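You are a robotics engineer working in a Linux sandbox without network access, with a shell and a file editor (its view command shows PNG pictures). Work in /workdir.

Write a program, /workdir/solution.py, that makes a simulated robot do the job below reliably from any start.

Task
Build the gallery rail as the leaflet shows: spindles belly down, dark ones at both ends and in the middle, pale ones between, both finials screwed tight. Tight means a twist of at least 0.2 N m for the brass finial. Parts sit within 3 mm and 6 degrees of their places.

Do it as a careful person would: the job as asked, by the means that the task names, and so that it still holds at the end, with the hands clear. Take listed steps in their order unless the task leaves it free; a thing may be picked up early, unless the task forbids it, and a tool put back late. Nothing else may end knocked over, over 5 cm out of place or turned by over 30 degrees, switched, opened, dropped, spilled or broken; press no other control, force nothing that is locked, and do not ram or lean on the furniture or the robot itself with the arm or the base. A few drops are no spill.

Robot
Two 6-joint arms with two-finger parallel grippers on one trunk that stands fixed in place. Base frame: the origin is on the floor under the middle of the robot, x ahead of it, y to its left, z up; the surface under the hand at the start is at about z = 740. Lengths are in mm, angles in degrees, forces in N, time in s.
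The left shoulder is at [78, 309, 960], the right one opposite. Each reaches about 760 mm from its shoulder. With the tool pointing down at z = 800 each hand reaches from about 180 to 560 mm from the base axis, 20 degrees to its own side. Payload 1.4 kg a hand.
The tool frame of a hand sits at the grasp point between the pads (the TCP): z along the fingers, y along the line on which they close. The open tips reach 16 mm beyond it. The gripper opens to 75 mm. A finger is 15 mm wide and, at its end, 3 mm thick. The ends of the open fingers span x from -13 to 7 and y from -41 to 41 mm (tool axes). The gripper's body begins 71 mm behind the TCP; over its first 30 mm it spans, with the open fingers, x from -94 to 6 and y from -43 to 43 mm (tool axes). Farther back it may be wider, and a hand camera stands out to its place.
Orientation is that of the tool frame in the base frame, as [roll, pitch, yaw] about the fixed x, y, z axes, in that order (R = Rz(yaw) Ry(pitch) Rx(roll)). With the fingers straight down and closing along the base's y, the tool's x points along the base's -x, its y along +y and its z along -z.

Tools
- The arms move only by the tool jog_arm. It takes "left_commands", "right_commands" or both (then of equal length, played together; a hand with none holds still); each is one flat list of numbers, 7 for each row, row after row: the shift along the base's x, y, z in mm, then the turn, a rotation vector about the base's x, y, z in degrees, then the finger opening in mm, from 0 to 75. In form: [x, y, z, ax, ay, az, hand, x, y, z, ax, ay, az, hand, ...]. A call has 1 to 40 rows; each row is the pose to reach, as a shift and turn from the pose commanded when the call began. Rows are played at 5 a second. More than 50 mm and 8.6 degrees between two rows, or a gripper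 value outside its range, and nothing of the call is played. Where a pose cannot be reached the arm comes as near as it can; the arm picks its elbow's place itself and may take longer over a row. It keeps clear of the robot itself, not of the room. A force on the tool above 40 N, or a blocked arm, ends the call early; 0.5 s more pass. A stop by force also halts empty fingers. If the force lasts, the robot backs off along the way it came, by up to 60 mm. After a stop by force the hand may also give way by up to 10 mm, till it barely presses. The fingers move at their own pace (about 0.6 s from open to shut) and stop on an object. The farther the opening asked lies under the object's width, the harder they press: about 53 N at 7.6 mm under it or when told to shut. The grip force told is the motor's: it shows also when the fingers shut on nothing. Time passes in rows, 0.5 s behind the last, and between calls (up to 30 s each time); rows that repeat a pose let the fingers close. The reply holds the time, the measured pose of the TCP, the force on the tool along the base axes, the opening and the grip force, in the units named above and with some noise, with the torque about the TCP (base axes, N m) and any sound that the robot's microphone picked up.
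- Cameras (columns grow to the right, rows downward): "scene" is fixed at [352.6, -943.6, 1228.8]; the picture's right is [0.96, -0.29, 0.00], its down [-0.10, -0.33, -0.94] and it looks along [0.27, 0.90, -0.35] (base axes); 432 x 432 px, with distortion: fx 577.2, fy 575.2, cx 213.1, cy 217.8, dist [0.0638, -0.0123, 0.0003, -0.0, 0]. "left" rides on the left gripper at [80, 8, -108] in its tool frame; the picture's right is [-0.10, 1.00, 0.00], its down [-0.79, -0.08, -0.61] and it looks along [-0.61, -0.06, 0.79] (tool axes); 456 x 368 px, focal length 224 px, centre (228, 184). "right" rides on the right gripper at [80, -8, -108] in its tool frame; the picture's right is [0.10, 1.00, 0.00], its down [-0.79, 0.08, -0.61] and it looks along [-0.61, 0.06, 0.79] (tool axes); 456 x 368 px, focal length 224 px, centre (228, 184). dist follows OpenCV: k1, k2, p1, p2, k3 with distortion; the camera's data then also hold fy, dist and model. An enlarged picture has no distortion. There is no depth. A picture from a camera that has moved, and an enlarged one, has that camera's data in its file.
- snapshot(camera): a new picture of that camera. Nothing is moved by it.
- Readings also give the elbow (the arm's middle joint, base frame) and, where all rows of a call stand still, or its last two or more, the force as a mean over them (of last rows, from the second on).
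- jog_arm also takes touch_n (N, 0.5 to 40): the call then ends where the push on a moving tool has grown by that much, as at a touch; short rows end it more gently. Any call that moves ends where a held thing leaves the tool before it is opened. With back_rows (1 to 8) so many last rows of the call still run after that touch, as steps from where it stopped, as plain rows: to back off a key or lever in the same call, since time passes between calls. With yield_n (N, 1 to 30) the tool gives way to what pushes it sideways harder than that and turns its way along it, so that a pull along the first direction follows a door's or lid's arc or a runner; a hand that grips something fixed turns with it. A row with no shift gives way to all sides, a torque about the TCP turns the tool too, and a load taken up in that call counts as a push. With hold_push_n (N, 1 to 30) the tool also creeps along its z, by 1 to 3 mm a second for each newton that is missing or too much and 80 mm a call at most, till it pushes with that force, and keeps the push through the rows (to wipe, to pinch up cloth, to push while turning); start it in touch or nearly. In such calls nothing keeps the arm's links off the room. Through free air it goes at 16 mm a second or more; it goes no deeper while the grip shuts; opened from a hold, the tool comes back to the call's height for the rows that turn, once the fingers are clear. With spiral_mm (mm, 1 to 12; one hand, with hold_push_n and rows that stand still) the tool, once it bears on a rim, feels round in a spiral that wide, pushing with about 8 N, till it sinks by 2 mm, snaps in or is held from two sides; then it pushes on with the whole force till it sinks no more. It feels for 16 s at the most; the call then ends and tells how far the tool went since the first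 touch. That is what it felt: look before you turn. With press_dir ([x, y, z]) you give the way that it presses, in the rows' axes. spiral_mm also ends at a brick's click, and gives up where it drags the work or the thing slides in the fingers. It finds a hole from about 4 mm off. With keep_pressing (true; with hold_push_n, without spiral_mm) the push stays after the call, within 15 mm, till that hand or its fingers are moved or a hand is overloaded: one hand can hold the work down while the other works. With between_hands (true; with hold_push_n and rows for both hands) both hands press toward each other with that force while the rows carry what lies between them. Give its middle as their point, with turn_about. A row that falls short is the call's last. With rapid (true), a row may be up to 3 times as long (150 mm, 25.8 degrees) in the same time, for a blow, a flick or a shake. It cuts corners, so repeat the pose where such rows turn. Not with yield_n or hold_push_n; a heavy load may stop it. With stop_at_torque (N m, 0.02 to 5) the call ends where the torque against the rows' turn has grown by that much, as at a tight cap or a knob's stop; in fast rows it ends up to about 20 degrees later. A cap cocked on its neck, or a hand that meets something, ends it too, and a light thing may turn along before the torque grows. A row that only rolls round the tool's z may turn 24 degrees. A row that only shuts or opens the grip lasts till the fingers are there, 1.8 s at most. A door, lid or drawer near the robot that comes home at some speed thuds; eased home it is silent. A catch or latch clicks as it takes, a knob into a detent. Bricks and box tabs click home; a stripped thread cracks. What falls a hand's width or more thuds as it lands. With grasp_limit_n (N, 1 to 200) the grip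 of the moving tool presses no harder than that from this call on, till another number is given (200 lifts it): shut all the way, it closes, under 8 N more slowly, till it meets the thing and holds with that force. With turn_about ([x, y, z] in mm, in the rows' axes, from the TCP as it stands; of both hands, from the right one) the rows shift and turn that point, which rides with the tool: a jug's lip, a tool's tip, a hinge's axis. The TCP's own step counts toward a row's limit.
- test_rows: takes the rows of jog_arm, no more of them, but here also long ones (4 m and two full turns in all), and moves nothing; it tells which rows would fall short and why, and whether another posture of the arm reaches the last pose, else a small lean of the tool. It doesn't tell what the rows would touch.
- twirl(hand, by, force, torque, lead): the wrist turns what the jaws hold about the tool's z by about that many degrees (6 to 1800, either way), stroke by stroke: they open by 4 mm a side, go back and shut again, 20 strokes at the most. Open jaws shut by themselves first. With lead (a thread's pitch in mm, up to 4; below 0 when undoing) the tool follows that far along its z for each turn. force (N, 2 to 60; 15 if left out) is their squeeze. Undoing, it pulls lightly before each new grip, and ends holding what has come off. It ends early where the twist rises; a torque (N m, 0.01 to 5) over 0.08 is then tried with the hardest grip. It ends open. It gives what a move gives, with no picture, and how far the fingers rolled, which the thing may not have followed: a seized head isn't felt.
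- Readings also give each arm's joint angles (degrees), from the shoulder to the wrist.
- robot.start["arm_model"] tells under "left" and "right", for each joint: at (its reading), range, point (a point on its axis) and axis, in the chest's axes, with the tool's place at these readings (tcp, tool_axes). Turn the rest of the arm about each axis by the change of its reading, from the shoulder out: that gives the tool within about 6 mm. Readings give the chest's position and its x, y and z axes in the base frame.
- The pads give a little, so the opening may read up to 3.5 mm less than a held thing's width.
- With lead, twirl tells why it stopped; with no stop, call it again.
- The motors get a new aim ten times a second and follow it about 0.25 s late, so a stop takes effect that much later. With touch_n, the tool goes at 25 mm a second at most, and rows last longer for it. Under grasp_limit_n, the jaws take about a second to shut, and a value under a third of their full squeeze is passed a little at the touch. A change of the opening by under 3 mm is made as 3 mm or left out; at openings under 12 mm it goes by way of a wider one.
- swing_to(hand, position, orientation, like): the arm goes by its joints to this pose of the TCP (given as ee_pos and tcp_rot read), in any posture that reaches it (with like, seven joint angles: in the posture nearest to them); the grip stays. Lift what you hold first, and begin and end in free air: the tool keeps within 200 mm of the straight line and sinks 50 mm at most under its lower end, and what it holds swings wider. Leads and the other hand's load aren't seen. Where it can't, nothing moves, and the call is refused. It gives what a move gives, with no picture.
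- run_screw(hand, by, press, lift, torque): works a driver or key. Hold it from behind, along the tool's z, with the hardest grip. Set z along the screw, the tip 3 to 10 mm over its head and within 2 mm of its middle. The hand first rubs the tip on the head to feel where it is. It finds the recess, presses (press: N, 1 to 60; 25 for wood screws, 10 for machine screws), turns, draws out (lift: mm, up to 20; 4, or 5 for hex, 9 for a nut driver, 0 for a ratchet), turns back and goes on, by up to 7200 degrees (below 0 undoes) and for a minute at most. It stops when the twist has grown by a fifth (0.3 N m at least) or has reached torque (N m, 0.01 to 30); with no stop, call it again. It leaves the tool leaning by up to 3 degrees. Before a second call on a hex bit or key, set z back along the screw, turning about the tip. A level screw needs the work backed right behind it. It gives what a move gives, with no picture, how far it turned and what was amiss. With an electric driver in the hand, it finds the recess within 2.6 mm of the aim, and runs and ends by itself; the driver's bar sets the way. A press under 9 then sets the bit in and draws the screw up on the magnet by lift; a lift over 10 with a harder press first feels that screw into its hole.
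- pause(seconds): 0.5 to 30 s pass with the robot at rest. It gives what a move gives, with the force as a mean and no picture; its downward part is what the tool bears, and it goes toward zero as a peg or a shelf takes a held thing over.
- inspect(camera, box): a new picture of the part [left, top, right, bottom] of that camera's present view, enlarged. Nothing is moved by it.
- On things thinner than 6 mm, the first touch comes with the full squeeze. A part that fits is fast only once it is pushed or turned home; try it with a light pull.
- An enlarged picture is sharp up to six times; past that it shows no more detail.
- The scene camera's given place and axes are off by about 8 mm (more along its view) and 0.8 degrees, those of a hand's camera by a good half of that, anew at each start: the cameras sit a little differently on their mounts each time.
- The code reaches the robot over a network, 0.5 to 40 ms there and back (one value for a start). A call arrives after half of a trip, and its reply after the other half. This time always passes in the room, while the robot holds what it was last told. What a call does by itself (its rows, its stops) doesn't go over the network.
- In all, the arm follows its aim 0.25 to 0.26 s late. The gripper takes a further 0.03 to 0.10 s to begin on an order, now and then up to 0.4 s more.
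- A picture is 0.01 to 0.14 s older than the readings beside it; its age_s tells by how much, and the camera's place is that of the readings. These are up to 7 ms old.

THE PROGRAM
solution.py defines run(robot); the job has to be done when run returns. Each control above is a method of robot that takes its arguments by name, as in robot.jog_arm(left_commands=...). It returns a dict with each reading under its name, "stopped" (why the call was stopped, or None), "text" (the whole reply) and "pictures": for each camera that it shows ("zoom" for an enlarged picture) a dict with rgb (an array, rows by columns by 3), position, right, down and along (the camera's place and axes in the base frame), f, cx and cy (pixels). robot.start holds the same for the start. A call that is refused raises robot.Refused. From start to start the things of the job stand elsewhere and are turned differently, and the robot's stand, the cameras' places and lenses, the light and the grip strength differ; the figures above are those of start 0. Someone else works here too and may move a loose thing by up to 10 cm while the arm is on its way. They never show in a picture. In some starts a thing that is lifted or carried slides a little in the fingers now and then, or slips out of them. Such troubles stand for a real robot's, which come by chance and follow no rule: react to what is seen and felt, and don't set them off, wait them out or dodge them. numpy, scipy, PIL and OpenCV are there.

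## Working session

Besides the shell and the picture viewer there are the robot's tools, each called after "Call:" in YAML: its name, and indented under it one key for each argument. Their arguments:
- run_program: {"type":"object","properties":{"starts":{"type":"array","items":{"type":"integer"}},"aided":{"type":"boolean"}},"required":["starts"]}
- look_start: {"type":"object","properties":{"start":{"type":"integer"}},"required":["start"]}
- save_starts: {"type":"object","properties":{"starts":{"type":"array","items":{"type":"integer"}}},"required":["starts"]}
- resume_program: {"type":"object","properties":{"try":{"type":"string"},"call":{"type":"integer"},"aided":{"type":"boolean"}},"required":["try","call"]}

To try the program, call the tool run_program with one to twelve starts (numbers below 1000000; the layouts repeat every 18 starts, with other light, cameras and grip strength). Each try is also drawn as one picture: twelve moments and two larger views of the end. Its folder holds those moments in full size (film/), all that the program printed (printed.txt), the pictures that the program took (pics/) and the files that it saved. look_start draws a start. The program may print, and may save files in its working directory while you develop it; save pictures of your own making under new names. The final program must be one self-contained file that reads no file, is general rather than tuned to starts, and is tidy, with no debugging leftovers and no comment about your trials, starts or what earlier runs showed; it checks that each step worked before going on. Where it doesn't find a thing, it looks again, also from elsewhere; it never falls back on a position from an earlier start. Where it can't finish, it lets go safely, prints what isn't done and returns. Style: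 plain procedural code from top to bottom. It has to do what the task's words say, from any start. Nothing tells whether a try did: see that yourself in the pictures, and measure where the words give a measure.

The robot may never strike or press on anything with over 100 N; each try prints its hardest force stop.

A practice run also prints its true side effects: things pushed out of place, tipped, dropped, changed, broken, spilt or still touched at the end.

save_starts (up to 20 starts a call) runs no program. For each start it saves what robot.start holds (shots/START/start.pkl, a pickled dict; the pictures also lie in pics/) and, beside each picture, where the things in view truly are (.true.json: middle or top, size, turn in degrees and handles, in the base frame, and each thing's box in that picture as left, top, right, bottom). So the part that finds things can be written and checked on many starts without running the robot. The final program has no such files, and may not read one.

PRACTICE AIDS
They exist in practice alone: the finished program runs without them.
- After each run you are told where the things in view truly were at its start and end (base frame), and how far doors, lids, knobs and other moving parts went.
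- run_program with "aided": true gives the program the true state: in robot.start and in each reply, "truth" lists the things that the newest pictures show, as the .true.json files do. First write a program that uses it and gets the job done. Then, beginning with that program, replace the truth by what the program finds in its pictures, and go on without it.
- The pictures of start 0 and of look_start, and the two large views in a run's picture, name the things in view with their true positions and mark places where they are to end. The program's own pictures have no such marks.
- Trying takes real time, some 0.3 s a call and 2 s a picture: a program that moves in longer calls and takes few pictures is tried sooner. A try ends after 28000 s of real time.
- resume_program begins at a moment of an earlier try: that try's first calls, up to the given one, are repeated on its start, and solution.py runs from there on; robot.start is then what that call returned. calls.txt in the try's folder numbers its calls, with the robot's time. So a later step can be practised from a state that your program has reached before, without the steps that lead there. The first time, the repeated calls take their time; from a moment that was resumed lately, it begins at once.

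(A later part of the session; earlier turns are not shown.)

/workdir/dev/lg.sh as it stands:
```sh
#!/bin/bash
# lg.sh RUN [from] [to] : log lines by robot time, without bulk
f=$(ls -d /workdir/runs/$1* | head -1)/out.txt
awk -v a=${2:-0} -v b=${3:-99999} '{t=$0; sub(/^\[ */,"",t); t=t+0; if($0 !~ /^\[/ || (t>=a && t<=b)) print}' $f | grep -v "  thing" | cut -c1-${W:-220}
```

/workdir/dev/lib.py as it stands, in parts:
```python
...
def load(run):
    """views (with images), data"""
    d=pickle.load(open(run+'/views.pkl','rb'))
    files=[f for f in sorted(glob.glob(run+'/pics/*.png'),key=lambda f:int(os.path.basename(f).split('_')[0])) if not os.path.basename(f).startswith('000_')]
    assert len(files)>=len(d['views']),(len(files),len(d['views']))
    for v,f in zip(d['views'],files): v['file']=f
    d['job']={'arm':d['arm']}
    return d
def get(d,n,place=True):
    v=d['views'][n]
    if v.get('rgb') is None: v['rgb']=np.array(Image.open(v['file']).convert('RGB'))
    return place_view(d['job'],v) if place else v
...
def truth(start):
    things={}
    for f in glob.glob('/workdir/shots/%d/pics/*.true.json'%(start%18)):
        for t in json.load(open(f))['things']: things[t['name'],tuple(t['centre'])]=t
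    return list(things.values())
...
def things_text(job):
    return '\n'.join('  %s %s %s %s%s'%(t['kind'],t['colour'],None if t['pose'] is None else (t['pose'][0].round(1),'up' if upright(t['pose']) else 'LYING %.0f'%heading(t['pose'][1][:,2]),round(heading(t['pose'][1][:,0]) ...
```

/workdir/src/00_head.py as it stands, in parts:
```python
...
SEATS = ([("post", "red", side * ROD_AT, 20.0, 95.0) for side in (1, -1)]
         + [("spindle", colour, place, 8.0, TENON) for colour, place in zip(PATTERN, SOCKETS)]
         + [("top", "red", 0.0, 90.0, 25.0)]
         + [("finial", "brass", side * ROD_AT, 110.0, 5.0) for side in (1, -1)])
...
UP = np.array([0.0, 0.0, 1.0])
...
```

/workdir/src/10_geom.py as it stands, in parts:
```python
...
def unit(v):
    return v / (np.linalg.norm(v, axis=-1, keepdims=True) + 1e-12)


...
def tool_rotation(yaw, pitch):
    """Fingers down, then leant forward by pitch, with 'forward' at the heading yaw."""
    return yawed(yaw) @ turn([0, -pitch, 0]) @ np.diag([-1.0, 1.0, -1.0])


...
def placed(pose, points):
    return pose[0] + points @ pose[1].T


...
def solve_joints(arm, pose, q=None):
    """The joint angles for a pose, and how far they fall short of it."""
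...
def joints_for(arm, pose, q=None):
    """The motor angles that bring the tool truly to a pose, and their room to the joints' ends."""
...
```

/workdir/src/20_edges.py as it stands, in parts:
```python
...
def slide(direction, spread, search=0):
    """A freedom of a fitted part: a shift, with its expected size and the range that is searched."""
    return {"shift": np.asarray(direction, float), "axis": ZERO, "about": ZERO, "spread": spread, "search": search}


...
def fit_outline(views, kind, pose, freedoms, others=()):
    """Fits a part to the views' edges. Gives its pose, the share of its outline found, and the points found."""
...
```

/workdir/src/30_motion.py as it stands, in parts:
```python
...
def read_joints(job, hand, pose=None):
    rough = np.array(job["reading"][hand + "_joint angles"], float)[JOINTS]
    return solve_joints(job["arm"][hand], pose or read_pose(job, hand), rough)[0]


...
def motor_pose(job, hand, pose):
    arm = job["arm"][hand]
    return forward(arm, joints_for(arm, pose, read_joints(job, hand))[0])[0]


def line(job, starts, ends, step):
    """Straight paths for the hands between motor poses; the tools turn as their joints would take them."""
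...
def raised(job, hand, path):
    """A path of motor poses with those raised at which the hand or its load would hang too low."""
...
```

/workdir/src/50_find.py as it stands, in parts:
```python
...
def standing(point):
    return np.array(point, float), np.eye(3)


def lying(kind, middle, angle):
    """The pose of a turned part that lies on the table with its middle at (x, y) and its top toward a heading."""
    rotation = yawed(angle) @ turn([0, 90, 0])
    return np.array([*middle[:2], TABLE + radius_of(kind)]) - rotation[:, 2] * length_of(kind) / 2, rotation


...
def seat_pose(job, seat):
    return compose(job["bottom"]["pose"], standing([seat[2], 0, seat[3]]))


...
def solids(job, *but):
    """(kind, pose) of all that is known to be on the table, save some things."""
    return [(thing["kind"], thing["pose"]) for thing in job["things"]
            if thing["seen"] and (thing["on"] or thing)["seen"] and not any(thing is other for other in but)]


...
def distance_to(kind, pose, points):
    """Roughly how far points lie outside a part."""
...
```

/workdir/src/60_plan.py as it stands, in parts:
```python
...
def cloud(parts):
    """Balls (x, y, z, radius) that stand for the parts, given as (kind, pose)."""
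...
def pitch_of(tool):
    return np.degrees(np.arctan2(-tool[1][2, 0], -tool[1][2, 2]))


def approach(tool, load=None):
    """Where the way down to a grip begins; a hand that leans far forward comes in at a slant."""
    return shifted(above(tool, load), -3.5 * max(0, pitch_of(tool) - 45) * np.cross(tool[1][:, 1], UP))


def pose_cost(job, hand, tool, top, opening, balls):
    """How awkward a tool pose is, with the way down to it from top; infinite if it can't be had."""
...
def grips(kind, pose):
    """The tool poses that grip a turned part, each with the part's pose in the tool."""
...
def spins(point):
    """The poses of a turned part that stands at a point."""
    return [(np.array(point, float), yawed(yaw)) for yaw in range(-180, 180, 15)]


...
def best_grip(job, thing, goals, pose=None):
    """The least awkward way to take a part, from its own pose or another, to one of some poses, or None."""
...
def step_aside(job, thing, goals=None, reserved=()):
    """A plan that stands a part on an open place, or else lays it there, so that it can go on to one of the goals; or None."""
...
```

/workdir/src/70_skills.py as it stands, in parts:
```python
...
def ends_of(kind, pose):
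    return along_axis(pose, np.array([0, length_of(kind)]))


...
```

View /workdir/out/fits.png

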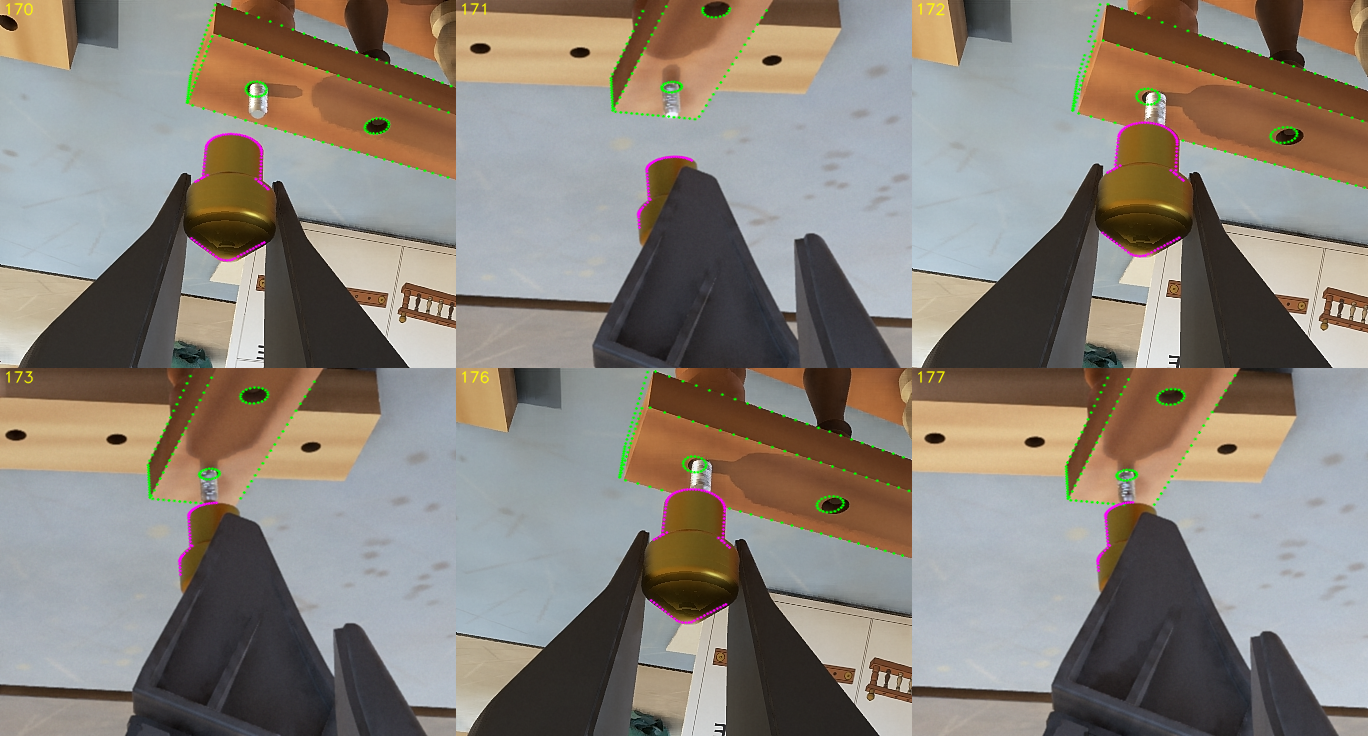

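```bash
cd /workdir && grep -l "slipped" runs/*/out.txt; grep -h "heard" runs/0[23]*/out.txt | sed 's/.*heard/heard/' | sort | uniq -c; grep -H "fit_load" runs/0[23]*/out.txt | python3 -c "
import sys,re
import numpy as np
for l in sys.stdin:
    m=re.findall(r'\[([^\[\]]*)\]',l)
    mv=np.array(m[1].split(),float); t=np.array(m[2].split(),float)
    if np.linalg.norm(mv)>4.5 or np.linalg.norm(t)>4.5: print(l.strip()[5:170])
" | tail -40; W=260 dev/lg.sh 036_start37 720 745
```

```text
      1 heard: thud
      1 heard: thud|stopped in row 3 (left hand): the held thing left the tool; the commanded pose is now the measured one
[  740 c794 v152]     creep 2 True 44 -95.5,7.8,70.4 -92.6,7.4,63.9 -89.9,4.7,57.0 -86.8,2.1,49.8 -84.8,0.8,42.6 -82.7,-0.2,35.8 -81.3,0.1,28.2 -79.5,-0.5,20.8 -77.6,-0.1,14.1 -74.6,-0.1,7.5 -72.2,0.3,6.0 -68.4,-0.4,4.7 -65.3,0.3,5.0 -62.8,-0.3,4.8 -60.4,-0.0,
[  742 c795 v152]     fingers {'left': 0} [(array([447.6, 373.7, 760.4]), array([-0.2,  0.1,  0. ]), 0.0, 35.4)]
[  743 c796 v152]     fingers {'left': 40.0} [(array([447.4, 373.9, 760.4]), array([ 4.7, -0.5,  0.7]), 40.0, 0.1)]
[  743 c796 v152] TROUBLE the left hand missed a finial @ take < bring < fit_part < build < run
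[  745 c798 v152]     fingers {'left': 54.0, 'right': 60.4} [(array([451.8, 372.7, 760.9]), array([ 4.6, -0.3,  2. ]), 53.9, 0.0), (array([ 431.3, -159.3,  882.8]), array([ 0.2, -0. ,  0.4]), 60.5, 0.0)]Traceback (most recent call last):
  File "<string>", line 6, in <module>
    mv=np.array(m[1].split(),float); t=np.array(m[2].split(),float)
                ~^^^
IndexError: list index out of range
```

```bash
cd /workdir && cat src/40_calib.py; cat dev/lib.py
```

```text
# ---------------------------------------------------------------- colours and holes

def colour_ratios(view):
    log = np.log(cv2.GaussianBlur(view["rgb"].astype(np.float32), (0, 0), 1.0) + 6)
    return log[..., :1] - log[..., 1:]


def table_grey(view):
    """The log ratios red/green and red/blue of the table's top in a wide view."""
    ratios = colour_ratios(view)
    rows, columns = np.mgrid[4:ratios.shape[0]:8, 4:ratios.shape[1]:8].reshape(2, -1)
    ground = on_plane(view, np.c_[columns, rows], TABLE)
    table = (free_mask(view)[rows, columns] > 0) & (np.abs(ground[:, :2] - [460, 0]) < [230, 560]).all(1)
    found = ratios[rows, columns][table | (table.sum() < 60)]
    return np.median(found[found[:, 1] <= np.percentile(found[:, 1], 75)], axis=0)


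def ramp(values, low, high):
    return np.clip((values - low) / (high - low), 0, 1).astype(np.float32)


def colour_map(view, colour):
    """How much (0 to 1) each pixel looks like any wood, the red wood, the blocks' wood or brass."""
    if ("colour", colour) not in view:
        red, warm = np.moveaxis(colour_ratios(view) - view["grey"], -1, 0)
        ruddy = red - 0.33 * warm
        view["colour", colour] = free_mask(view) * {
            "wood": lambda: ramp(warm, 0.22, 0.4),
            "red": lambda: ramp(warm, 0.3, 0.5) * ramp(ruddy, 0.085, 0.12),
            "tan": lambda: ramp(warm, 0.25, 0.42) * ramp(ruddy, 0.125, 0.095) * ramp(ruddy, -0.04, 0),
            "brass": lambda: ramp(warm, 0.3, 0.55) * ramp(ruddy, 0.005, -0.025)}[colour]()
    return view["colour", colour]


def find_holes(view):
    """Pixel places of small dark spots with wood all round them."""
    red = cv2.GaussianBlur(view["rgb"][..., 0].astype(np.float32), (0, 0), 0.8)
    ground = cv2.morphologyEx(red, cv2.MORPH_CLOSE, cv2.getStructuringElement(cv2.MORPH_ELLIPSE, (33, 33)))
    labels, _ = ndimage.label(red < 0.65 * ground)
    wood, spots = colour_map(view, "wood"), []
    for label, box in enumerate(ndimage.find_objects(labels), 1):
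        if any(part.start < 4 or part.stop > size - 4 for part, size in zip(box, red.shape)):
            continue
        box = tuple(slice(part.start - 4, part.stop + 4) for part in box)
        spot = labels[box] == label
        if not 5 <= spot.sum() < 900:
            continue
        wide = ndimage.binary_dilation(spot, iterations=2)
        ring = ndimage.binary_dilation(wide, iterations=2) & ~wide
        light = np.median(red[box][ring])
        if wood[box][ring].mean() > 0.9 and red[box][spot].min() < 0.58 * light:
            weight = ramp(red[box], 0.85 * light, 0.5 * light) * wide
            spots.append((np.mgrid[box] * weight).sum((1, 2))[::-1] / weight.sum())
    return np.array(spots).reshape(-1, 2)


def board_pose(place):
    """The pose of a board that lies on the table at (x, y, heading)."""
    return np.array([place[0], place[1], TABLE]), yawed(place[2])


def on_board(kind, pose, along, across=0.0):
    """Points on a board's top."""
    along, across = np.broadcast_arrays(np.asarray(along, float), across)
    return pose[0] + np.stack([along, across, np.full(along.shape, BOARD[kind][2])], -1) @ pose[1].T


def colour_at(views, colour, points):
    """The mean of a colour at points over the views that show them, and whether any does."""
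    pixels = [project(view, points)[0] for view in views]
    seen = sum(sample(free_mask(view), p) for view, p in zip(views, pixels))
    return sum(sample(colour_map(view, colour), p) for view, p in zip(views, pixels)) / np.maximum(seen, 0.5), seen > 0.5


def hole_rows(points):
    """Rows of evenly spaced points: for each the points' numbers and their steps along the row."""
    rows = []
    for i, j in itertools.combinations(range(len(points)), 2):
        if not 0.8 < np.linalg.norm(points[j] - points[i]) / PITCH < 1.25 or any({i, j} <= set(r[0]) for r in rows):
            continue
        row = {0: i, 1: j}
        for way in (1, -1):
            for _ in range(9):
                last, before = sorted(row)[::-way][:2]
                pace = (points[row[last]] - points[row[before]]) / abs(last - before)
                misses = [np.linalg.norm(points - points[row[last]] - n * pace, axis=1) / (2 + 2 * n) for n in (1, 2, 3)]
                n = next((n for n, miss in enumerate(misses) if miss.min() < 1), None)
                if n is None:
                    break
                row[last + way * (n + 1)] = int(misses[n].argmin())
        if len(row) >= 4:
            rows.append((list(row.values()), np.array(list(row))))
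    return rows


def hole_rays(views):
    """The rays to the holes that the views from one place show."""
    for view in views:
        if "holes" not in view:
            view["holes"] = find_holes(view)
    return np.vstack([(view["holes"] - view["centre"]) / view["f"] for view in views])


def ray_points(view, rays, height):
    return on_plane(view, rays * view["f"] + view["centre"], height)


def rail_place(view, kind, rays, along):
    pace, middle = np.polyfit(along, ray_points(view, rays, TABLE + BOARD[kind][2]), 1)
    return np.r_[middle[:2], heading(pace)]


def rail_misfit(views, kind, pose, scale):
    """How many points on a rail lack its colour, or beside it have it, and how many points were seen."""
    half, centre = BOARD[kind][1] / 2, on_board(kind, pose, 0)
    along, across = (a.ravel() for a in np.meshgrid(np.arange(-273, 274, 14.0), [-half - 6, -half + 4, half - 4, half + 6]))
    inside = (np.abs(along) < RAIL_LENGTH / 2) & (np.abs(across) < half)
    points, eye = on_board(kind, pose, along, across), centre + (views[0]["camera"][0] - centre) / scale
    flank = hidden_by(kind, pose, eye + (points - eye) * (eye[2] - TABLE) / (eye[2] - centre[2]), eye) & ~inside
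    wood, seen = colour_at(views, "red", centre + (points - centre) * scale)
    return (np.abs(wood - inside) * (seen & ~flank)).sum(), seen.sum()


def name_holes(views):
    """Tells by the rails' ends and widths which holes the views from one place show: {rail: (rays, places along it)}."""
    rays, named = hole_rays(views), {}
    points = ray_points(views[0], rays, TABLE + BOARD["bottom"][2])
    for members, steps in hole_rows(points):
        pace = np.polyfit(steps, points[members], 1)[0]
        steps, guesses = steps * np.sign(pace[1]), []
        for kind, middle in itertools.product(RAILS, np.arange(steps.max() - 5.5, steps.min() + 5.6)):
            along = (steps - middle) * PITCH
            pose = board_pose(rail_place(views[0], kind, rays[members], along))
            misfit, seen = rail_misfit(views, kind, pose, np.linalg.norm(pace) / PITCH)
            guesses.append((misfit + 4 * (np.abs(steps - middle) > 5).sum(), seen, kind, along))
        guesses.sort(key=lambda guess: guess[0])
        if len(guesses) > 1 and guesses[0][0] < min(0.2 * guesses[0][1], guesses[1][0] - 3):
            _, _, kind, along = guesses[0]
            real = np.abs(along) < HOLES[kind][-1][0] + 1
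            if real.sum() > len(named.get(kind, [[]])[0]):
                named[kind] = rays[members][real], along[real]
    return named


def match_holes(views, poses, gate):
    """Like name_holes, but by nearness to where the rails' holes are expected."""
    rays, named = hole_rays(views), {}
    for kind, pose in poses.items():
        along = np.array([place for place, _ in HOLES[kind]])
        holes = on_board(kind, pose, along)
        apart = np.linalg.norm(ray_points(views[0], rays, holes[0, 2])[:, None] - holes, axis=2)
        near = apart.min(1) < gate
        if near.sum() >= 2:
            named[kind] = rays[near], along[apart.argmin(1)[near]]
    return named


# ---------------------------------------------------------------- calibration

def error_motions(arm, view, points):
    """How points seem to move, for the camera, with each of the arm's errors."""
    base = base_error(arm)
    _, pivots, axes = forward(arm, view["q"] + joint_errors(arm, view["q"]))
    pivots, axes = base[0] + pivots @ base[1].T, axes @ base[1].T
    eye, camera_axes = view["camera"][0], view["camera"][1].T

    def swing(axis, pivot):
        return np.radians(np.cross(axis, points - pivot))

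    joints = [swing(axis, pivot) for axis, pivot in zip(axes, pivots)]
    return -np.array(joints + [joints[i + 1] * torque for i, torque in enumerate(gravity_torques(arm, view["q"]))]
                     + [way + 0 * points for way in np.eye(3)] + [swing(axis, pivots[0]) for axis in np.eye(3)[:2]]
                     + [way + 0 * points for way in camera_axes] + [swing(axis, eye) for axis in camera_axes])


def ray_rates(view, points, moves):
    """The rays to points, and their change with each of the moves."""
    local, moves = (points - view["camera"][0]) @ view["camera"][1], moves @ view["camera"][1]
    rays = local[:, :2] / local[:, 2:]
    return rays.ravel(), ((moves[..., :2] - moves[..., 2:] * rays) / local[:, 2:]).reshape(len(moves), -1).T


def solve_errors(job, sightings, places):
    """Adjusts both arms' errors and the rails' places to the holes and fingertips seen. Gives each rail sighting's miss."""
    count = len(ERROR_MEAN)
    first = {"left": 0, "right": count, **{kind: 2 * count + 3 * i for i, kind in enumerate(places)}}
    spread = np.r_[ERROR_SPREAD, ERROR_SPREAD, [100, 100, 30] * len(places)]
    play_of_joints = np.array([0.03, 0.03, 0.03, 0.04, 0.06, 0.08])
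    for softness in (0.1, 0.1, 0.3, 0.5, 0.5, 0.5):
        normal, misses = np.diag(spread ** -2.0), []
        right = np.concatenate([ERROR_MEAN - job["arm"][hand]["errors"] for hand in HANDS] + [ZERO] * len(places)) / spread ** 2
        for number, (view, named) in enumerate(sightings):
            arm, own = job["arm"][view["hand"]], slice(first[view["hand"]], first[view["hand"]] + count)
            place_view(job, view)
            offsets, rates = [], []
            for kind, (rays, where) in named.items():
                points = (on_board(kind, board_pose(places[kind]), where) if kind in RAILS
                          else view["tool"][0] + where @ view["tool"][1].T)
                moves = np.zeros((len(spread), *points.shape))
                moves[own] = error_motions(arm, view, points)
                if kind in RAILS:
                    moves[first[kind]:first[kind] + 2] = np.eye(3)[:2, None]
                    moves[first[kind] + 2] = np.radians(np.cross(UP, points - board_pose(places[kind])[0]))
                else:
                    moves[own][:15] = 0
                predicted, rate = ray_rates(view, points, moves)
                offsets.append(rays.ravel() - predicted)
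                rates.append(rate)
                if kind in RAILS:
                    misses.append((np.median(np.linalg.norm(offsets[-1].reshape(-1, 2), axis=1)), number, kind))
            if named:
                offset, rate = np.concatenate(offsets), np.vstack(rates)
                loose = rate[:, own][:, :6] * play_of_joints
                weight = np.linalg.inv(np.diag(0.0008 ** 2 + (offset * softness) ** 2) + loose @ loose.T)
                normal += rate.T @ weight @ rate
                right += rate.T @ weight @ offset
        step = np.linalg.solve(normal, right)
        for hand in HANDS:
            job["arm"][hand]["errors"] += step[first[hand]:first[hand] + count]
        for kind in places:
            places[kind] = places[kind] + step[first[kind]:first[kind] + 3]
    return misses


def fit_arms(job, stations, tips):
    """Calibrates both arms on the views from all stations. Gives the rails' poses, or None if it didn't work out."""
    for _ in range(2):
        sightings = [(views[0], name_holes([place_view(job, view) for view in views])) for views in stations]
        while True:
            found = {kind: [rail_place(view, kind, *named[kind]) for view, named in sightings if kind in named] for kind in RAILS}
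            places = {kind: np.median(found[kind], axis=0) for kind in RAILS if found[kind]}
            miss, number, kind = max(solve_errors(job, sightings + tips, places), default=(0, 0, None))
            if miss < 0.012:
                break
            del sightings[number][1][kind]
    for gate in (8, 3):
        poses = {kind: board_pose(place) for kind, place in places.items()}
        sightings = [(views[0], match_holes([place_view(job, view) for view in views], poses, gate)) for views in stations]
        solve_errors(job, sightings + tips, places)
    seen = [sum(view["hand"] == hand and bool(named) for view, named in sightings) for hand in HANDS]
    return {kind: board_pose(place) for kind, place in places.items()} if len(places) == 2 and min(seen) >= 6 else None


def see_fingertips(job, hand):
    """Where the camera sees the tips of the open fingers."""
    tips = []
    for side in (-1, 1):
        tool, tip = here(job, hand), np.array([[5, side * 39.2, 15.5]])
        view = look_at(job, hand, tool[0] + (tip - [0, 0, 6]) @ tool[1].T, 22)
        fitted, share, _ = fit_outline([view], side, view["tool"], [slide(way, 6, 11) for way in view["camera"][1].T[:2]])
        if share > 0.65:
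            ray = (project(view, fitted[0] + tip @ fitted[1].T)[0] - view["centre"]) / view["f"]
            tips.append((view, {"finger": (ray, tip)}))
    return tips


# Tool poses (x, y, z, yaw, pitch) of the left hand for looking round; the right hand's are mirrored.
ROUND = [(330, 80, 1000, 0, 20), (300, 130, 1000, 0, 0), (300, 420, 1000, 0, 0), (400, 430, 1000, 0, 22),
         (440, 230, 1000, 0, 22), (430, 400, 970, -65, 22), (420, 170, 970, 55, 22)]
CLOSER = [(480, 130, 930, -80, 12), (420, 60, 910, -20, 0), (430, 120, 920, -25, 45), (510, 200, 920, -50, 32),
          (400, 120, 910, 25, 18)]


def lookout(hand, spot):
    x, y, z, yaw, pitch = spot
    return np.array([x, SIDE[hand] * y, z], float), tool_rotation(SIDE[hand] * yaw, pitch)


def calibrate(job):
    """Finds each arm's errors from pictures of the rails' holes and of its fingertips. Gives the rails' poses and the views."""
    for lean in (0, 8, -8):
        stations, tips = [], []
        for hand in HANDS:
            tips += see_fingertips(job, hand)
            for spot in ROUND + CLOSER:
                job["opening"][hand] = 75 if spot in CLOSER[1:3] else 0
                travel(job, {hand: lookout(hand, np.add(spot, [0, 0, 0, lean, 0]))})
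                if job["opening"][hand]:
                    set_fingers(job, {hand: 75})
                    tips += see_fingertips(job, hand)
                stations.append(look_wide(job, hand))
            job["arm"][hand]["grey"] = np.median([table_grey(view) for views in stations[-len(ROUND + CLOSER):] for view in views], axis=0)
            job["opening"][hand] = 75
            park(job, [hand])
        rails = fit_arms(job, stations, tips)
        if rails:
            return rails, [place_view(job, view) for views in stations for view in views]
        for hand in HANDS:
            job["arm"][hand]["errors"] = ERROR_MEAN.copy()
    raise Trouble("the two rails weren't found")


import glob,pickle,sys,time
for _f in sorted(glob.glob('/workdir/src/*.py')): exec(compile(open(_f).read(),_f,'exec'))
from PIL import Image
np.set_printoptions(precision=2,suppress=True,linewidth=170)
def draw(view,items,scale=2,others=()):
    im=cv2.resize(np.ascontiguousarray(view['rgb']),None,fx=scale,fy=scale,interpolation=cv2.INTER_CUBIC)
    for k,(kind,pose) in enumerate(items):
        pts,_=visible_outline(view,kind,pose,others)
        for u in project(view,pts)[0]: cv2.circle(im,tuple(int(x) for x in np.round(((u+.5)*scale-.5)*16)),12,[(0,255,0),(255,0,255),(0,255,255),(255,255,0)][k%4],-1,cv2.LINE_AA,4)
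    return im
def sheet(ims,out,cols=3):
    h=max(i.shape[0] for i in ims);w=max(i.shape[1] for i in ims);M=np.zeros((h*((len(ims)+cols-1)//cols),w*cols,3),np.uint8)
    for k,i in enumerate(ims): M[k//cols*h:k//cols*h+i.shape[0],k%cols*w:k%cols*w+i.shape[1]]=i
    Image.fromarray(M).save(out)
import json,os
def load(run):
    """views (with images), data"""
    d=pickle.load(open(run+'/views.pkl','rb'))
    files=[f for f in sorted(glob.glob(run+'/pics/*.png'),key=lambda f:int(os.path.basename(f).split('_')[0])) if not os.path.basename(f).startswith('000_')]
    assert len(files)>=len(d['views']),(len(files),len(d['views']))
    for v,f in zip(d['views'],files): v['file']=f
    d['job']={'arm':d['arm']}
    return d
def get(d,n,place=True):
    v=d['views'][n]
    if v.get('rgb') is None: v['rgb']=np.array(Image.open(v['file']).convert('RGB'))
    return place_view(d['job'],v) if place else v
def label(im,t):
    im=np.ascontiguousarray(im); cv2.putText(im,str(t),(3,14),0,.5,(255,255,0),1,cv2.LINE_AA); return im
def truth(start):
    things={}
    for f in glob.glob('/workdir/shots/%d/pics/*.true.json'%(start%18)):
        for t in json.load(open(f))['things']: things[t['name'],tuple(t['centre'])]=t
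    return list(things.values())
def true_pose(t):
    c=np.array(t['centre'],float); n=t['name']
    if 'rail' in n: return n.split()[0],board_pose([c[0],c[1],t['yaw']%180])
    if 'block' in n: return 'block',board_pose([c[0],c[1],wrap(t['yaw']+90,180)])
    kind=n.split()[-1]
    if kind not in PROFILE: return None,None
    h=PROFILE[kind][-1][0]
    R=np.eye(3) if t['tilt']<45 else yawed(t['yaw'])@turn([0,90,0])
    return kind,(c-R[:,2]*h/2,R)
def start_of(run): return int(run.rstrip('/').split('start')[-1])
def load_cal(run):
    d=load(run); c=pickle.load(open(run+'/cal.pkl','rb')); d['arm']=d['job']['arm']=c['arm']; d['places']=c['places']
    a=np.mean([c['places'][k][2]-c['P'][k][2] for k in c['P']]); R=yawed(a)
    sh=np.mean([np.r_[c['places'][k][:2],0]-R@np.r_[c['P'][k][:2],0] for k in c['P']],0)
    d['things']=[(t['name'],k,compose((sh,R),p)) for t in truth(start_of(run)) for k,p in [true_pose(t)] if k]
    return d
def set_grey(d):
    for hand in HANDS:
        d['arm'][hand].setdefault('grey',np.zeros(2))
        d['arm'][hand]['grey']=np.median([table_grey(get(d,n)) for n,v in enumerate(d['views'][:60]) if v['hand']==hand and 440<v['f']<460],0)
def things_text(job):
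    return '\n'.join('  %s %s %s %s%s'%(t['kind'],t['colour'],None if t['pose'] is None else (t['pose'][0].round(1),'up' if upright(t['pose']) else 'LYING %.0f'%heading(t['pose'][1][:,2]),round(heading(t['pose'][1][:,0]))),'' if t['seen'] else 'UNSEEN',' done' if t['seat'] else '') for t in job['things'])
```

```bash
cd /workdir && grep -H "fit fit_load" runs/0[23]*/out.txt | python3 -c "
import sys,re
import numpy as np
n=0
for l in sys.stdin:
    m=re.findall(r'\[([^\[\]]*)\]',l)
    if len(m)<3: continue
    n+=1
    mv=np.array(m[1].split(),float); t=np.array(m[2].split(),float)
    if np.linalg.norm(mv)>4.5 or np.linalg.norm(t)>4.5: print(l.strip()[5:170])
print(n)
" | tail -30; grep -H "heard" runs/0[23]*/out.txt | cut -c1-200; W=300 dev/lg.sh 036_start37 690 741; grep -c "" runs/036_start37/calls.txt; sed -n 744,752p runs/036_start37/calls.txt | cut -c1-300
```

```text
333
runs/034_start7/out.txt:[ 1508 c1201 v223]    < jog_arm stopped in row 3 (left hand): the held thing left the tool; the commanded pose is now the measured one heard: thud|stopped in row 3 (left hand):
runs/036_start52/out.txt:[ 1094 c1019 v166]    < jog_arm None heard: thud
[  690 c730 v150]     creep -6 True 13 0.5,-0.3,13.0|-2.3,-1.1,13.5 1.1,0.5,8.6|-0.4,-0.4,8.9 0.3,0.8,4.9|-0.0,-0.3,5.4 0.2,0.8,3.4|0.2,-0.6,4.2 -0.2,0.2,1.7|0.4,-0.3,2.5 0.3,0.5,1.3|0.4,-0.3,1.7 0.1,0.8,0.1|-0.2,-0.2,-0.2 0.1,0.6,-0.3|-0.2,-0.2,-0.3 0.2,0.9,-0.3|-0.1,-0.2,-0.9 -0.1,1.0,-1.0|-0.6,-0
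[  695 c736 v150]     creep 1.5 True 7 -0.6,0.5,18.8|-0.1,-0.5,18.3 -0.2,0.4,10.7|-1.4,-0.8,10.2 -0.5,0.5,7.1|0.2,-0.7,6.5 -0.1,0.1,5.6|-0.5,-0.9,5.4 -0.3,0.1,3.9|-0.6,-1.1,4.0 0.2,0.2,2.6|-0.8,-1.1,3.2 -0.5,0.3,0.8|0.4,-0.9,0.9 lag 2.1 0.9
[  698 c739 v150]     fingers {'left': 46.0, 'right': 46.0} [(array([430.1, 179.5, 850.5]), array([-0.1,  0. , -0. ]), 46.4, 0.0), (array([ 430.6, -160. ,  849.3]), array([-0.1, -0. , -0.1]), 46.4, 0.1)]
[  700 c740 v150] CHECKPOINT top 740
[  700 c740 v150] > take ('left', 'finial', 'brass', '[447.8 374.1 759. ] yaw 116 pitch -15', '->', '[424.5 226.4 873. ] yaw -15 pitch 75', np.float64(12.5))
[  700 c741 v150]    < jog_arm None left hand out of reach, approached as far as the arm can: row 7 (row 7: joint 6 at its end (1 is at the shoulder); short by 29.0 mm and 2.0 degrees)
[  703 c742 v150]    < jog_arm None left hand out of reach, approached as far as the arm can: row 1 (row 1: joint 6 at its end (1 is at the shoulder); short by 27.0 mm and 2.0 degrees)
[  704 c743 v150]    < jog_arm None left hand out of reach, approached as far as the arm can: row 1 (row 1: joint 6 at its end (1 is at the shoulder); short by 26.0 mm and 2.0 degrees)
[  705 c744 v150]    < jog_arm None left hand out of reach, approached as far as the arm can: row 1 (row 1: joint 6 at its end (1 is at the shoulder); short by 12.0 mm and 1.0 degrees)
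[  705 c745 v150]    < jog_arm None left hand out of reach, approached as far as the arm can: row 1 (row 1: joint 6 at its end (1 is at the shoulder); short by 11.0 mm and 1.0 degrees)
[  706 c746 v150]    < jog_arm None left hand out of reach, approached as far as the arm can: row 1 (row 1: joint 6 at its end (1 is at the shoulder); short by 11.0 mm and 1.0 degrees)
[  707 c747 v151]     fit fit_resting finial v150 share 0.64 n 92 moved [-0.22 -0.32  0.  ] turn [-0.   -0.   -0.11]
[  707 c747 v151]     resting look_again finial brass fit 0.76
[  707 c748 v151]    < jog_arm None left hand out of reach, approached as far as the arm can: row 2 (row 2: joint 6 at its end (1 is at the shoulder); short by 8.0 mm and 1.0 degrees)
[  708 c749 v151]    < jog_arm None left hand out of reach, approached as far as the arm can: row 2 (row 2: joint 6 at its end (1 is at the shoulder); short by 14.0 mm and 1.0 degrees)
[  709 c750 v151]    < jog_arm None left hand out of reach, approached as far as the arm can: row 2 (row 2: joint 6 at its end (1 is at the shoulder); short by 14.0 mm and 1.0 degrees)
[  710 c751 v152]     fit fit_resting finial v151 share 0.48 n 75 moved [-0.1  -0.67  0.  ] turn [-0.   -0.   -1.68]
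[  710 c751 v152]     resting look_again finial brass fit 0.65
[  740 c794 v152]     creep 2 True 44 -95.5,7.8,70.4 -92.6,7.4,63.9 -89.9,4.7,57.0 -86.8,2.1,49.8 -84.8,0.8,42.6 -82.7,-0.2,35.8 -81.3,0.1,28.2 -79.5,-0.5,20.8 -77.6,-0.1,14.1 -74.6,-0.1,7.5 -72.2,0.3,6.0 -68.4,-0.4,4.7 -65.3,0.3,5.0 -62.8,-0.3,4.8 -60.4,-0.0,5.5 -56.8,-0.6,5.4 -54.7,-0.1,4.5 -51.8,
1271
744 705.4 s jog_arm
745 706.1 s jog_arm
746 706.9 s jog_arm
747 706.9 s inspect
748 707.9 s jog_arm
749 708.8 s jog_arm
750 709.7 s jog_arm
751 709.7 s inspect
752 710.5 s jog_arm
```

```bash
cd /workdir && cat > dev/r1.py <<'EOF'
exec(open('dev/lib.py').read())
job=pickle.load(open('runs/036_start37/ck_740.pkl','rb'))
arm=job['arm']['left']; print(arm['range'].T)
print('now',read_joints(job,'left'))
tool=np.array([447.8,374.1,759.]),tool_rotation(116,-15)
for p in (tool,approach(tool)):
    print(p[0],joints_for(arm,p),joints_for(arm,p,read_joints(job,'left')))
paths=line(job,job['command'],{'left':motor_pose(job,'left',approach(tool))},35)
q=read_joints(job,'left')
for p in raised(job,'left',paths['left']):
    q,m=solve_joints(arm,p,q); print(p[0],q,m)
d=load('runs/036_start37')
for n in (149,150,151): print(n,d['views'][n]['q'],d['views'][n]['tool'][0])
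EOF
python3 dev/r1.py
```

```text
[[-148.  -88.    2.  -88.    2. -118.]
 [ 173.  118.  175.   88.  178.  118.]]
now [ 17.18  27.97  91.49  58.27  75.01 -70.89]
[447.8 374.1 759. ] (array([-23.66,  42.97, 104.03,  34.33,  74.89,  93.64]), np.float64(24.357804535888263)) (array([ -21.14,   26.57,  135.32,   18.  ,   75.07, -125.13]), np.float64(-438.14261535413374))
[447.8  374.1  884.01] (array([-23.62,  28.84,  94.81,  57.63,  74.89,  93.68]), np.float64(24.31619258144626)) (array([ -21.11,    6.16,  124.86,   48.79,   75.06, -125.13]), np.float64(-438.0619276887943))
[413.51 214.73 883.63] [ 13.49  22.56  98.32  56.46  75.43 -76.79] 0.0001617517780945387
[401.51 245.6  883.92] [  9.25  17.92 104.66  54.85  75.7  -83.29] 0.00013445912498196292
[389.51 276.46 884.21] [  4.41  13.78 110.02  53.8   75.83 -90.39] 0.0001245872791361497
[377.51 307.33 884.5 ] [ -1.07  10.2  114.43  53.27  75.82 -98.14] 0.00012197885318318944
[365.5  338.19 884.81] [  -7.19    7.29  117.86   53.2    75.68 -106.55] 0.0001221999443111247
[353.5  369.06 885.13] [ -13.92    5.19  120.27   53.52   75.41 -115.59] 0.00012306189734435252
[341.5  399.92 885.92] [ -21.04    3.93  121.6    54.25   75.07 -118.  ] 21.826559608864407
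149 [ 23.13  18.18 102.96  52.64  74.27 -65.81] [ 382.47 -160.29  889.82]
150 [ -15.83    5.43  123.11   50.19   75.79 -117.62] [354.78 378.57 875.62]
151 [ -16.07   10.58  129.36   38.69   76.04 -117.56] [353.21 380.25 829.23]
```

```bash
cd /workdir && cat > dev/r2.py <<'EOF'
exec(open('dev/lib.py').read())
ims=[]
for run in sorted(glob.glob('runs/03[456]_start*')):
    try: d=load(run)
    except Exception as e: continue
    F=d['fits']
    idx=[i for i,f in enumerate(F) if f['caller']=='fit_load' and f['kind']=='finial' and i>=2 and F[i-1]['caller']=='sight']
    for i in idx:
        s0,s1,l0,l1=F[i-2],F[i-1],F[i],F[i+1]
        vs=[]
        for f in (l0,l1):
            v=dict(get(d,f['n'],False),camera=f['camera'],tool=f['tool'],beside=f['beside']); v.pop('free',0); vs.append(v)
        rail=s0['pose']; part=l0['pose']
        side=np.sign((part[0]-rail[0])@rail[1][:,0])
        mouth=placed(rail,np.array([side*215,0,25.]))
        if part[0][2]-mouth[2]>10: continue
        rod=standing(mouth-95*UP)
        out=[]
        for v in vs:
            side_=unit(np.cross(unit(mouth-v['camera'][0]),UP))
            p,sh,n=fit_outline([v],'rod',rod,[slide(side_,1.5,1.5)],[('top',rail),('finial',part),('post',standing(mouth-95*UP))])
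            out.append('%5.2f (%.2f %2d)'%((p[0]-rod[0])@side_,sh,n))
        p,sh,n=fit_outline(vs,'rod',rod,[slide(w,1,1.5) for w in np.eye(3)[:2]],[('top',rail),('finial',part),('post',standing(mouth-95*UP))])
        print(run[5:],l0['n'],'pitch %3.0f'%pitch_of(vs[0]['tool']),'foot',(part[0]-mouth).round(1),'tilt',np.degrees(part[1][:2,2]).round(1),'stub',*out,'both',(p[0]-rod[0])[:2].round(2),'%.2f'%sh)
EOF
python3 dev/r2.py
```

```text
034_start4 154 pitch  16 foot [ 0.6 -0.   5.3] tilt [-0.6 -0.1] stub  0.24 (0.50  7) -0.60 (0.79 19) both [-0.58  0.15] 0.74
034_start4 222 pitch  17 foot [0.3 1.4 4. ] tilt [-0.7  0.2] stub -0.51 (1.00 12) -0.09 (0.47  9) both [0.03 0.49] 0.62
034_start7 187 pitch  15 foot [0.1 0.1 4.4] tilt [ 0.6 -0. ] stub  0.08 (0.92 11) -0.27 (0.36  8) both [-0.29 -0.01] 0.56
035_start36 736 pitch  73 foot [-1.3 -4.6  4. ] tilt [2.  0.1] stub -1.16 (0.14  4)  0.13 (0.44  8) both [0.53 1.05] 0.32
035_start36 775 pitch  43 foot [0.1 0.6 5.5] tilt [ 1.6 -0. ] stub -0.37 (0.69 22) -0.82 (0.52 13) both [0.6  0.72] 0.57
035_start38 154 pitch  15 foot [ 0.4 -0.2  4.2] tilt [ 0.2 -0.4] stub -0.07 (0.50  6)  0.02 (0.64 14) both [0.04 0.06] 0.59
035_start38 164 pitch  74 foot [ 0.9 -0.8  5.8] tilt [ 4.5 -0.1] stub  0.17 (0.29  8)  0.14 (0.33 11) both [-0.07 -0.2 ] 0.32
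035_start42 156 pitch  69 foot [ 0.8 -0.8  4.2] tilt [ 2.7 -1.2] stub  0.73 (0.40 12) -0.70 (0.71 15) both [-0.82 -0.49] 0.53
036_start37 184 pitch -65 foot [-1.6 -1.8  4.5] tilt [ 1.  -1.3] stub -0.02 (1.00  1) -0.14 (0.79 15) both [0.03 0.17] 0.80
036_start37 196 pitch  74 foot [1.  0.4 4.8] tilt [ 2.7 -0.4] stub -0.73 (0.37 11)  0.37 (0.54 13) both [-0.38 -0.  ] 0.44
036_start41 158 pitch -74 foot [ 0.4 -0.8  4.8] tilt [ 1.3 -2.6] stub  0.18 (0.80  4) -0.96 (0.62 15) both [-0.56  0.78] 0.76
036_start41 162 pitch -76 foot [-0.8 -1.8  4.2] tilt [1.  1.1] stub  0.12 (0.86  6) -0.88 (0.70 14) both [-0.52  0.7 ] 0.72
036_start44 156 pitch  74 foot [-0.5  0.6  5.3] tilt [ 2.9 -1.7] stub  1.44 (0.31  9)  0.68 (0.68 17) both [ 0.16 -1.55] 0.53
036_start44 160 pitch  75 foot [-1.   0.1  4.2] tilt [ 1.4 -1. ] stub  0.92 (0.29  8)  0.64 (0.76 16) both [ 0.09 -1.02] 0.42
036_start44 172 pitch  74 foot [ 0.6 -0.3  5. ] tilt [1.9 1.1] stub -0.32 (0.39 11) -0.70 (0.54 13) both [0.66 0.37] 0.45
036_start48 162 pitch  15 foot [0.3 0.7 3.6] tilt [-0.2 -0.2] stub  0.21 (0.70  7) -0.42 (0.80 16) both [-0.5  -0.13] 0.77
036_start48 172 pitch  26 foot [0.2 0.9 5.2] tilt [ 0.3 -0.9] stub -0.54 (0.44  8)  0.38 (0.70 16) both [-1.17  2.2 ] 0.81
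036_start48 176 pitch  25 foot [-0.2  1.3  5. ] tilt [ 1.3 -0.6] stub -2.27 (0.89 16)  0.36 (0.45 10) both [-1.1  2. ] 0.66
036_start48 180 pitch  26 foot [-0.1  0.2  3.9] tilt [-0.3  0.1] stub -0.26 (0.31  5)  0.36 (0.75 15) both [-1.12  2.08] 0.78
036_start48 184 pitch  26 foot [1.1 0.8 5. ] tilt [0.2 0.3] stub -2.19 (0.90 18)  0.34 (0.74 17) both [-1.05  1.94] 0.78
036_start48 216 pitch  26 foot [-0.2  0.5  5. ] tilt [ 1.1 -0.3] stub -0.63 (1.00 18)  0.44 (0.62 15) both [-0.62  0.48] 0.75
036_start51 154 pitch  15 foot [-0.6  0.3  3.5] tilt [ 0.4 -0.5] stub -0.18 (0.50  4) -0.87 (0.42  8) both [-0.74  0.49] 0.48
036_start51 164 pitch  16 foot [-0.3  1.   5. ] tilt [-0.1 -1. ] stub -1.61 (0.93 13)  0.27 (0.67 14) both [-0.81  1.35] 0.72
036_start52 154 pitch  15 foot [-0.1 -0.9  5. ] tilt [-0.  -0.5] stub  0.12 (1.00 14) -0.62 (0.70 16) both [-0.58  0.19] 0.79
036_start52 164 pitch  74 foot [1.1 0.2 5.6] tilt [ 3.4 -0.3] stub  0.14 (0.36 10)  0.45 (0.46 13) both [-0.42 -0.18] 0.41
```

```bash
cd /workdir && cat > dev/r3.py <<'EOF'
exec(open('dev/lib.py').read())
for s in range(18):
    T=truth(s); out=[]
    for t in sorted(T,key=lambda t:t['name']):
        n=t['name']; c=t['centre']
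        if 'spindle' in n: continue
        if any(k in n for k in('rail','block','post','finial')): out.append('%s(%d,%d%s)'%(n.split()[-1][:3] if 'rail' not in n else n[:3],c[0],c[1],' %s%d'%('L' if t['tilt']>45 else '',t['yaw']) if t['tilt']>45 or 'rail' in n or 'block' in n else ''))
    print(s,' '.join(out))
print({t['name'] for s in range(18) for t in truth(s)})
EOF
python3 dev/r3.py
```

```text
0 bot(662,-15 -96) fin(551,377 L33) fin(696,-361) pos(400,56) pos(445,-205) top(555,2 -94)
1 bot(528,9 -82) fin(444,372 L116) fin(539,-417 L56) pos(407,294) pos(622,-198) top(410,25 -95)
2 bot(541,-82 -89) fin(362,245) fin(355,-424 L70) pos(621,86) pos(736,-357) top(440,-79 -93)
3 bot(563,-80 -92) fin(580,343) fin(405,-521) pos(347,120) pos(628,-301) top(461,-74 -91)
4 bot(541,-85 -82) fin(478,341) fin(511,-472) pos(561,291) pos(341,-504) top(412,-76 -82)
5 bot(636,22 -93) fin(442,410 L179) fin(400,-296) pos(523,159) pos(524,-44) top(445,35 -83)
6 bot(552,-20 -85) fin(478,390 L48) fin(519,-445) pos(315,289) pos(774,-261) top(437,10 -100)
7 bot(599,-46 -96) fin(499,374) fin(507,-430) pos(505,189) pos(365,-156) top(435,-55 -89)
8 bot(546,29 -85) fin(466,404 L62) fin(506,-417 L-61) pos(533,372) pos(673,-270) top(432,-1 -95)
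9 bot(591,-51 -97) fin(364,346) fin(371,-456) pos(548,352) pos(422,-321) top(444,-3 -82)
10 bot(572,119 -95) fin(492,485 L19) fin(450,-323) pos(658,475) pos(602,-350) top(417,97 -95)
11 bot(538,24 -86) fin(498,423 L69) fin(567,-410 L152) pos(286,433) pos(640,-233) top(402,0 -97)
12 bot(550,41 -103) fin(485,486) fin(597,-371) pos(684,492) pos(585,-269) top(414,46 -96)
13 bot(556,-9 -83) fin(351,298 L-47) fin(487,-404) pos(547,436) pos(301,-78) top(430,-68 -92)
14 bot(567,-82 -88) fin(400,311 L95) fin(581,-525) pos(500,103) pos(267,-395) top(429,-81 -85)
15 bot(569,-10 -94) fin(520,391) fin(518,-405) pos(661,477) pos(737,-379) top(475,-13 -85)
16 bot(570,-35 96) fin(458,371) fin(395,-464 L-75) pos(668,71) pos(710,-394) top(402,-31 -92)
17 bot(552,-31 -95) fin(584,383 L-80) fin(446,-428 L-64) pos(645,76) pos(259,-303) top(419,-43 -88)
{'brass finial', 'spindle block', 'top rail', 'end post', 'dark spindle', 'bottom rail', 'pale spindle'}
```

```bash
cd /workdir && nproc && cat > dev/r4.py <<'EOF'
exec(open('dev/lib.py').read())
from multiprocessing import Pool
job=pickle.load(open('runs/036_start37/ck_740.pkl','rb'))
print(things_text(job))
fin=[t for t in job['things'] if t['kind']=='finial']
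job['things']=[t for t in job['things'] if t is not fin[1]]; thing=fin[0]
goals=spins(seat_pose(job,SEATS[-2])[0])
def one(a):
    x,y,h=a
    thing['pose']=lying('finial',(x,y),h)
    if min(distance_to(k,p,ends_of('finial',thing['pose'])).min() for k,p in solids(job,thing))<15: return '#'
    p=best_grip(job,thing,goals)
    if p and p['at goal']<9: return '.'
    s=step_aside(job,thing,goals)
    return 's' if s else 'd' if p else 'X'
if __name__=='__main__':
    H=range(0,360,30)
    with Pool(os.cpu_count()) as P:
        for x in (250,350,520,600,660,720):
            print(x,'  '.join(''.join(P.map(one,[(x,y,h) for h in H])) for y in (0,150,300,400,520)),flush=True)
EOF
OMP_NUM_THREADS=1 OPENBLAS_NUM_THREADS=1 timeout 570 python3 dev/r4.py
```

```text
2
  bottom red (array([430. ,   9.7, 740. ]), 'up', 90) 
  top red (array([430. ,   9.7, 830. ]), 'up', 90)  done
  block tan (array([ 460.7, -296.2,  740. ]), 'up', 1) 
  block tan (array([597.2, 341. , 740. ]), 'up', 176) 
  spindle red (array([430.6, 176.9, 748. ]), 'up', -15)  done
  spindle red (array([430.1,  33.6, 748. ]), 'up', -30)  done
  spindle red (array([429.9, -14.2, 748. ]), 'up', 30)  done
  spindle red (array([ 429.3, -157.5,  748. ]), 'up', 15)  done
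  spindle tan (array([430.4, 129.2, 748. ]), 'up', -30)  done
  spindle tan (array([430.3,  81.4, 748. ]), 'up', -30)  done
  spindle tan (array([429.7, -62. , 748. ]), 'up', 30)  done
  spindle tan (array([ 429.5, -109.7,  748. ]), 'up', 30)  done
  post red (array([430.8, 224.7, 760. ]), 'up', -15)  done
  post red (array([ 429.2, -205.3,  760. ]), 'up', 15)  done
  finial brass (array([457.9, 353.4, 752.5]), 'LYING 116', 116) 
  finial brass (array([ 532.1, -435.6,  752.5]), 'LYING 56', 56) 
  rod None (array([430.8, 224.7, 760. ]), 'up', 90)  done
  rod None (array([ 429.2, -205.3,  760. ]), 'up', 90)  done
250 ............  ....sss.....  .....ddd....  ......ddd...  ......sdds..
350 ssss..d..sss  sss.ddd...ss  s....ddd.sss  .....sddd...  .ss...ddd...
```

```bash
cd /workdir && cat > dev/r4.py <<'EOF'
exec(open('dev/lib.py').read())
job=pickle.load(open('runs/036_start37/ck_740.pkl','rb'))
fin=[t for t in job['things'] if t['kind']=='finial']
job['things']=[t for t in job['things'] if t is not fin[1] and t['kind']!='block']; thing=fin[0]
balls=cloud(solids(job,thing))
def ok(x,y,h):
    pose=lying('finial',(x,y),h)
    if min(distance_to(k,p,ends_of('finial',pose)).min() for k,p in solids(job,thing))<15: return '#'
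    best=min(pose_cost(job,'left',tool,approach(tool,('finial',held)),40,balls) for tool,held in grips('finial',pose))
    return 'X' if best==np.inf else '.' if best<15 else 'a'
for x in (250,350,500,550,600,650,700,750):
    print(x,'  '.join(''.join(ok(x,y,h) for h in range(-90,90,15)) for y in (50,150,300,400,520)),flush=True)
EOF
OMP_NUM_THREADS=1 OPENBLAS_NUM_THREADS=1 timeout 570 python3 dev/r4.py
```

```text
250 ............  ............  ............  ............  ............
350 ............  ............  ............  ............  ............
500 XXXXXXXXXXX.  XXXXXXXXX.a.  ............  ............  ............
550 ...XXXXXXXXX  ...aXXXXXX.X  .......a....  .X..........  .XX.........
600 Xa...aXXXXXX  X......a..XX  XX.........a  XXa.........  XXXX........
650 XXXX..XXXXXX  XXX.....XXXX  XXa.......aX  XXXX......XX  XXXXXX...aXX
700 XXXXXXXXXXXX  XXXXXXXXXXXX  XXXXXa.aXXXX  XXXXXXXXXXXX  XXXXXXXXXXXX
750 XXXXXXXXXXXX  XXXXXXXXXXXX  XXXXXXXXXXXX  XXXXXXXXXXXX  XXXXXXXXXXXX
```

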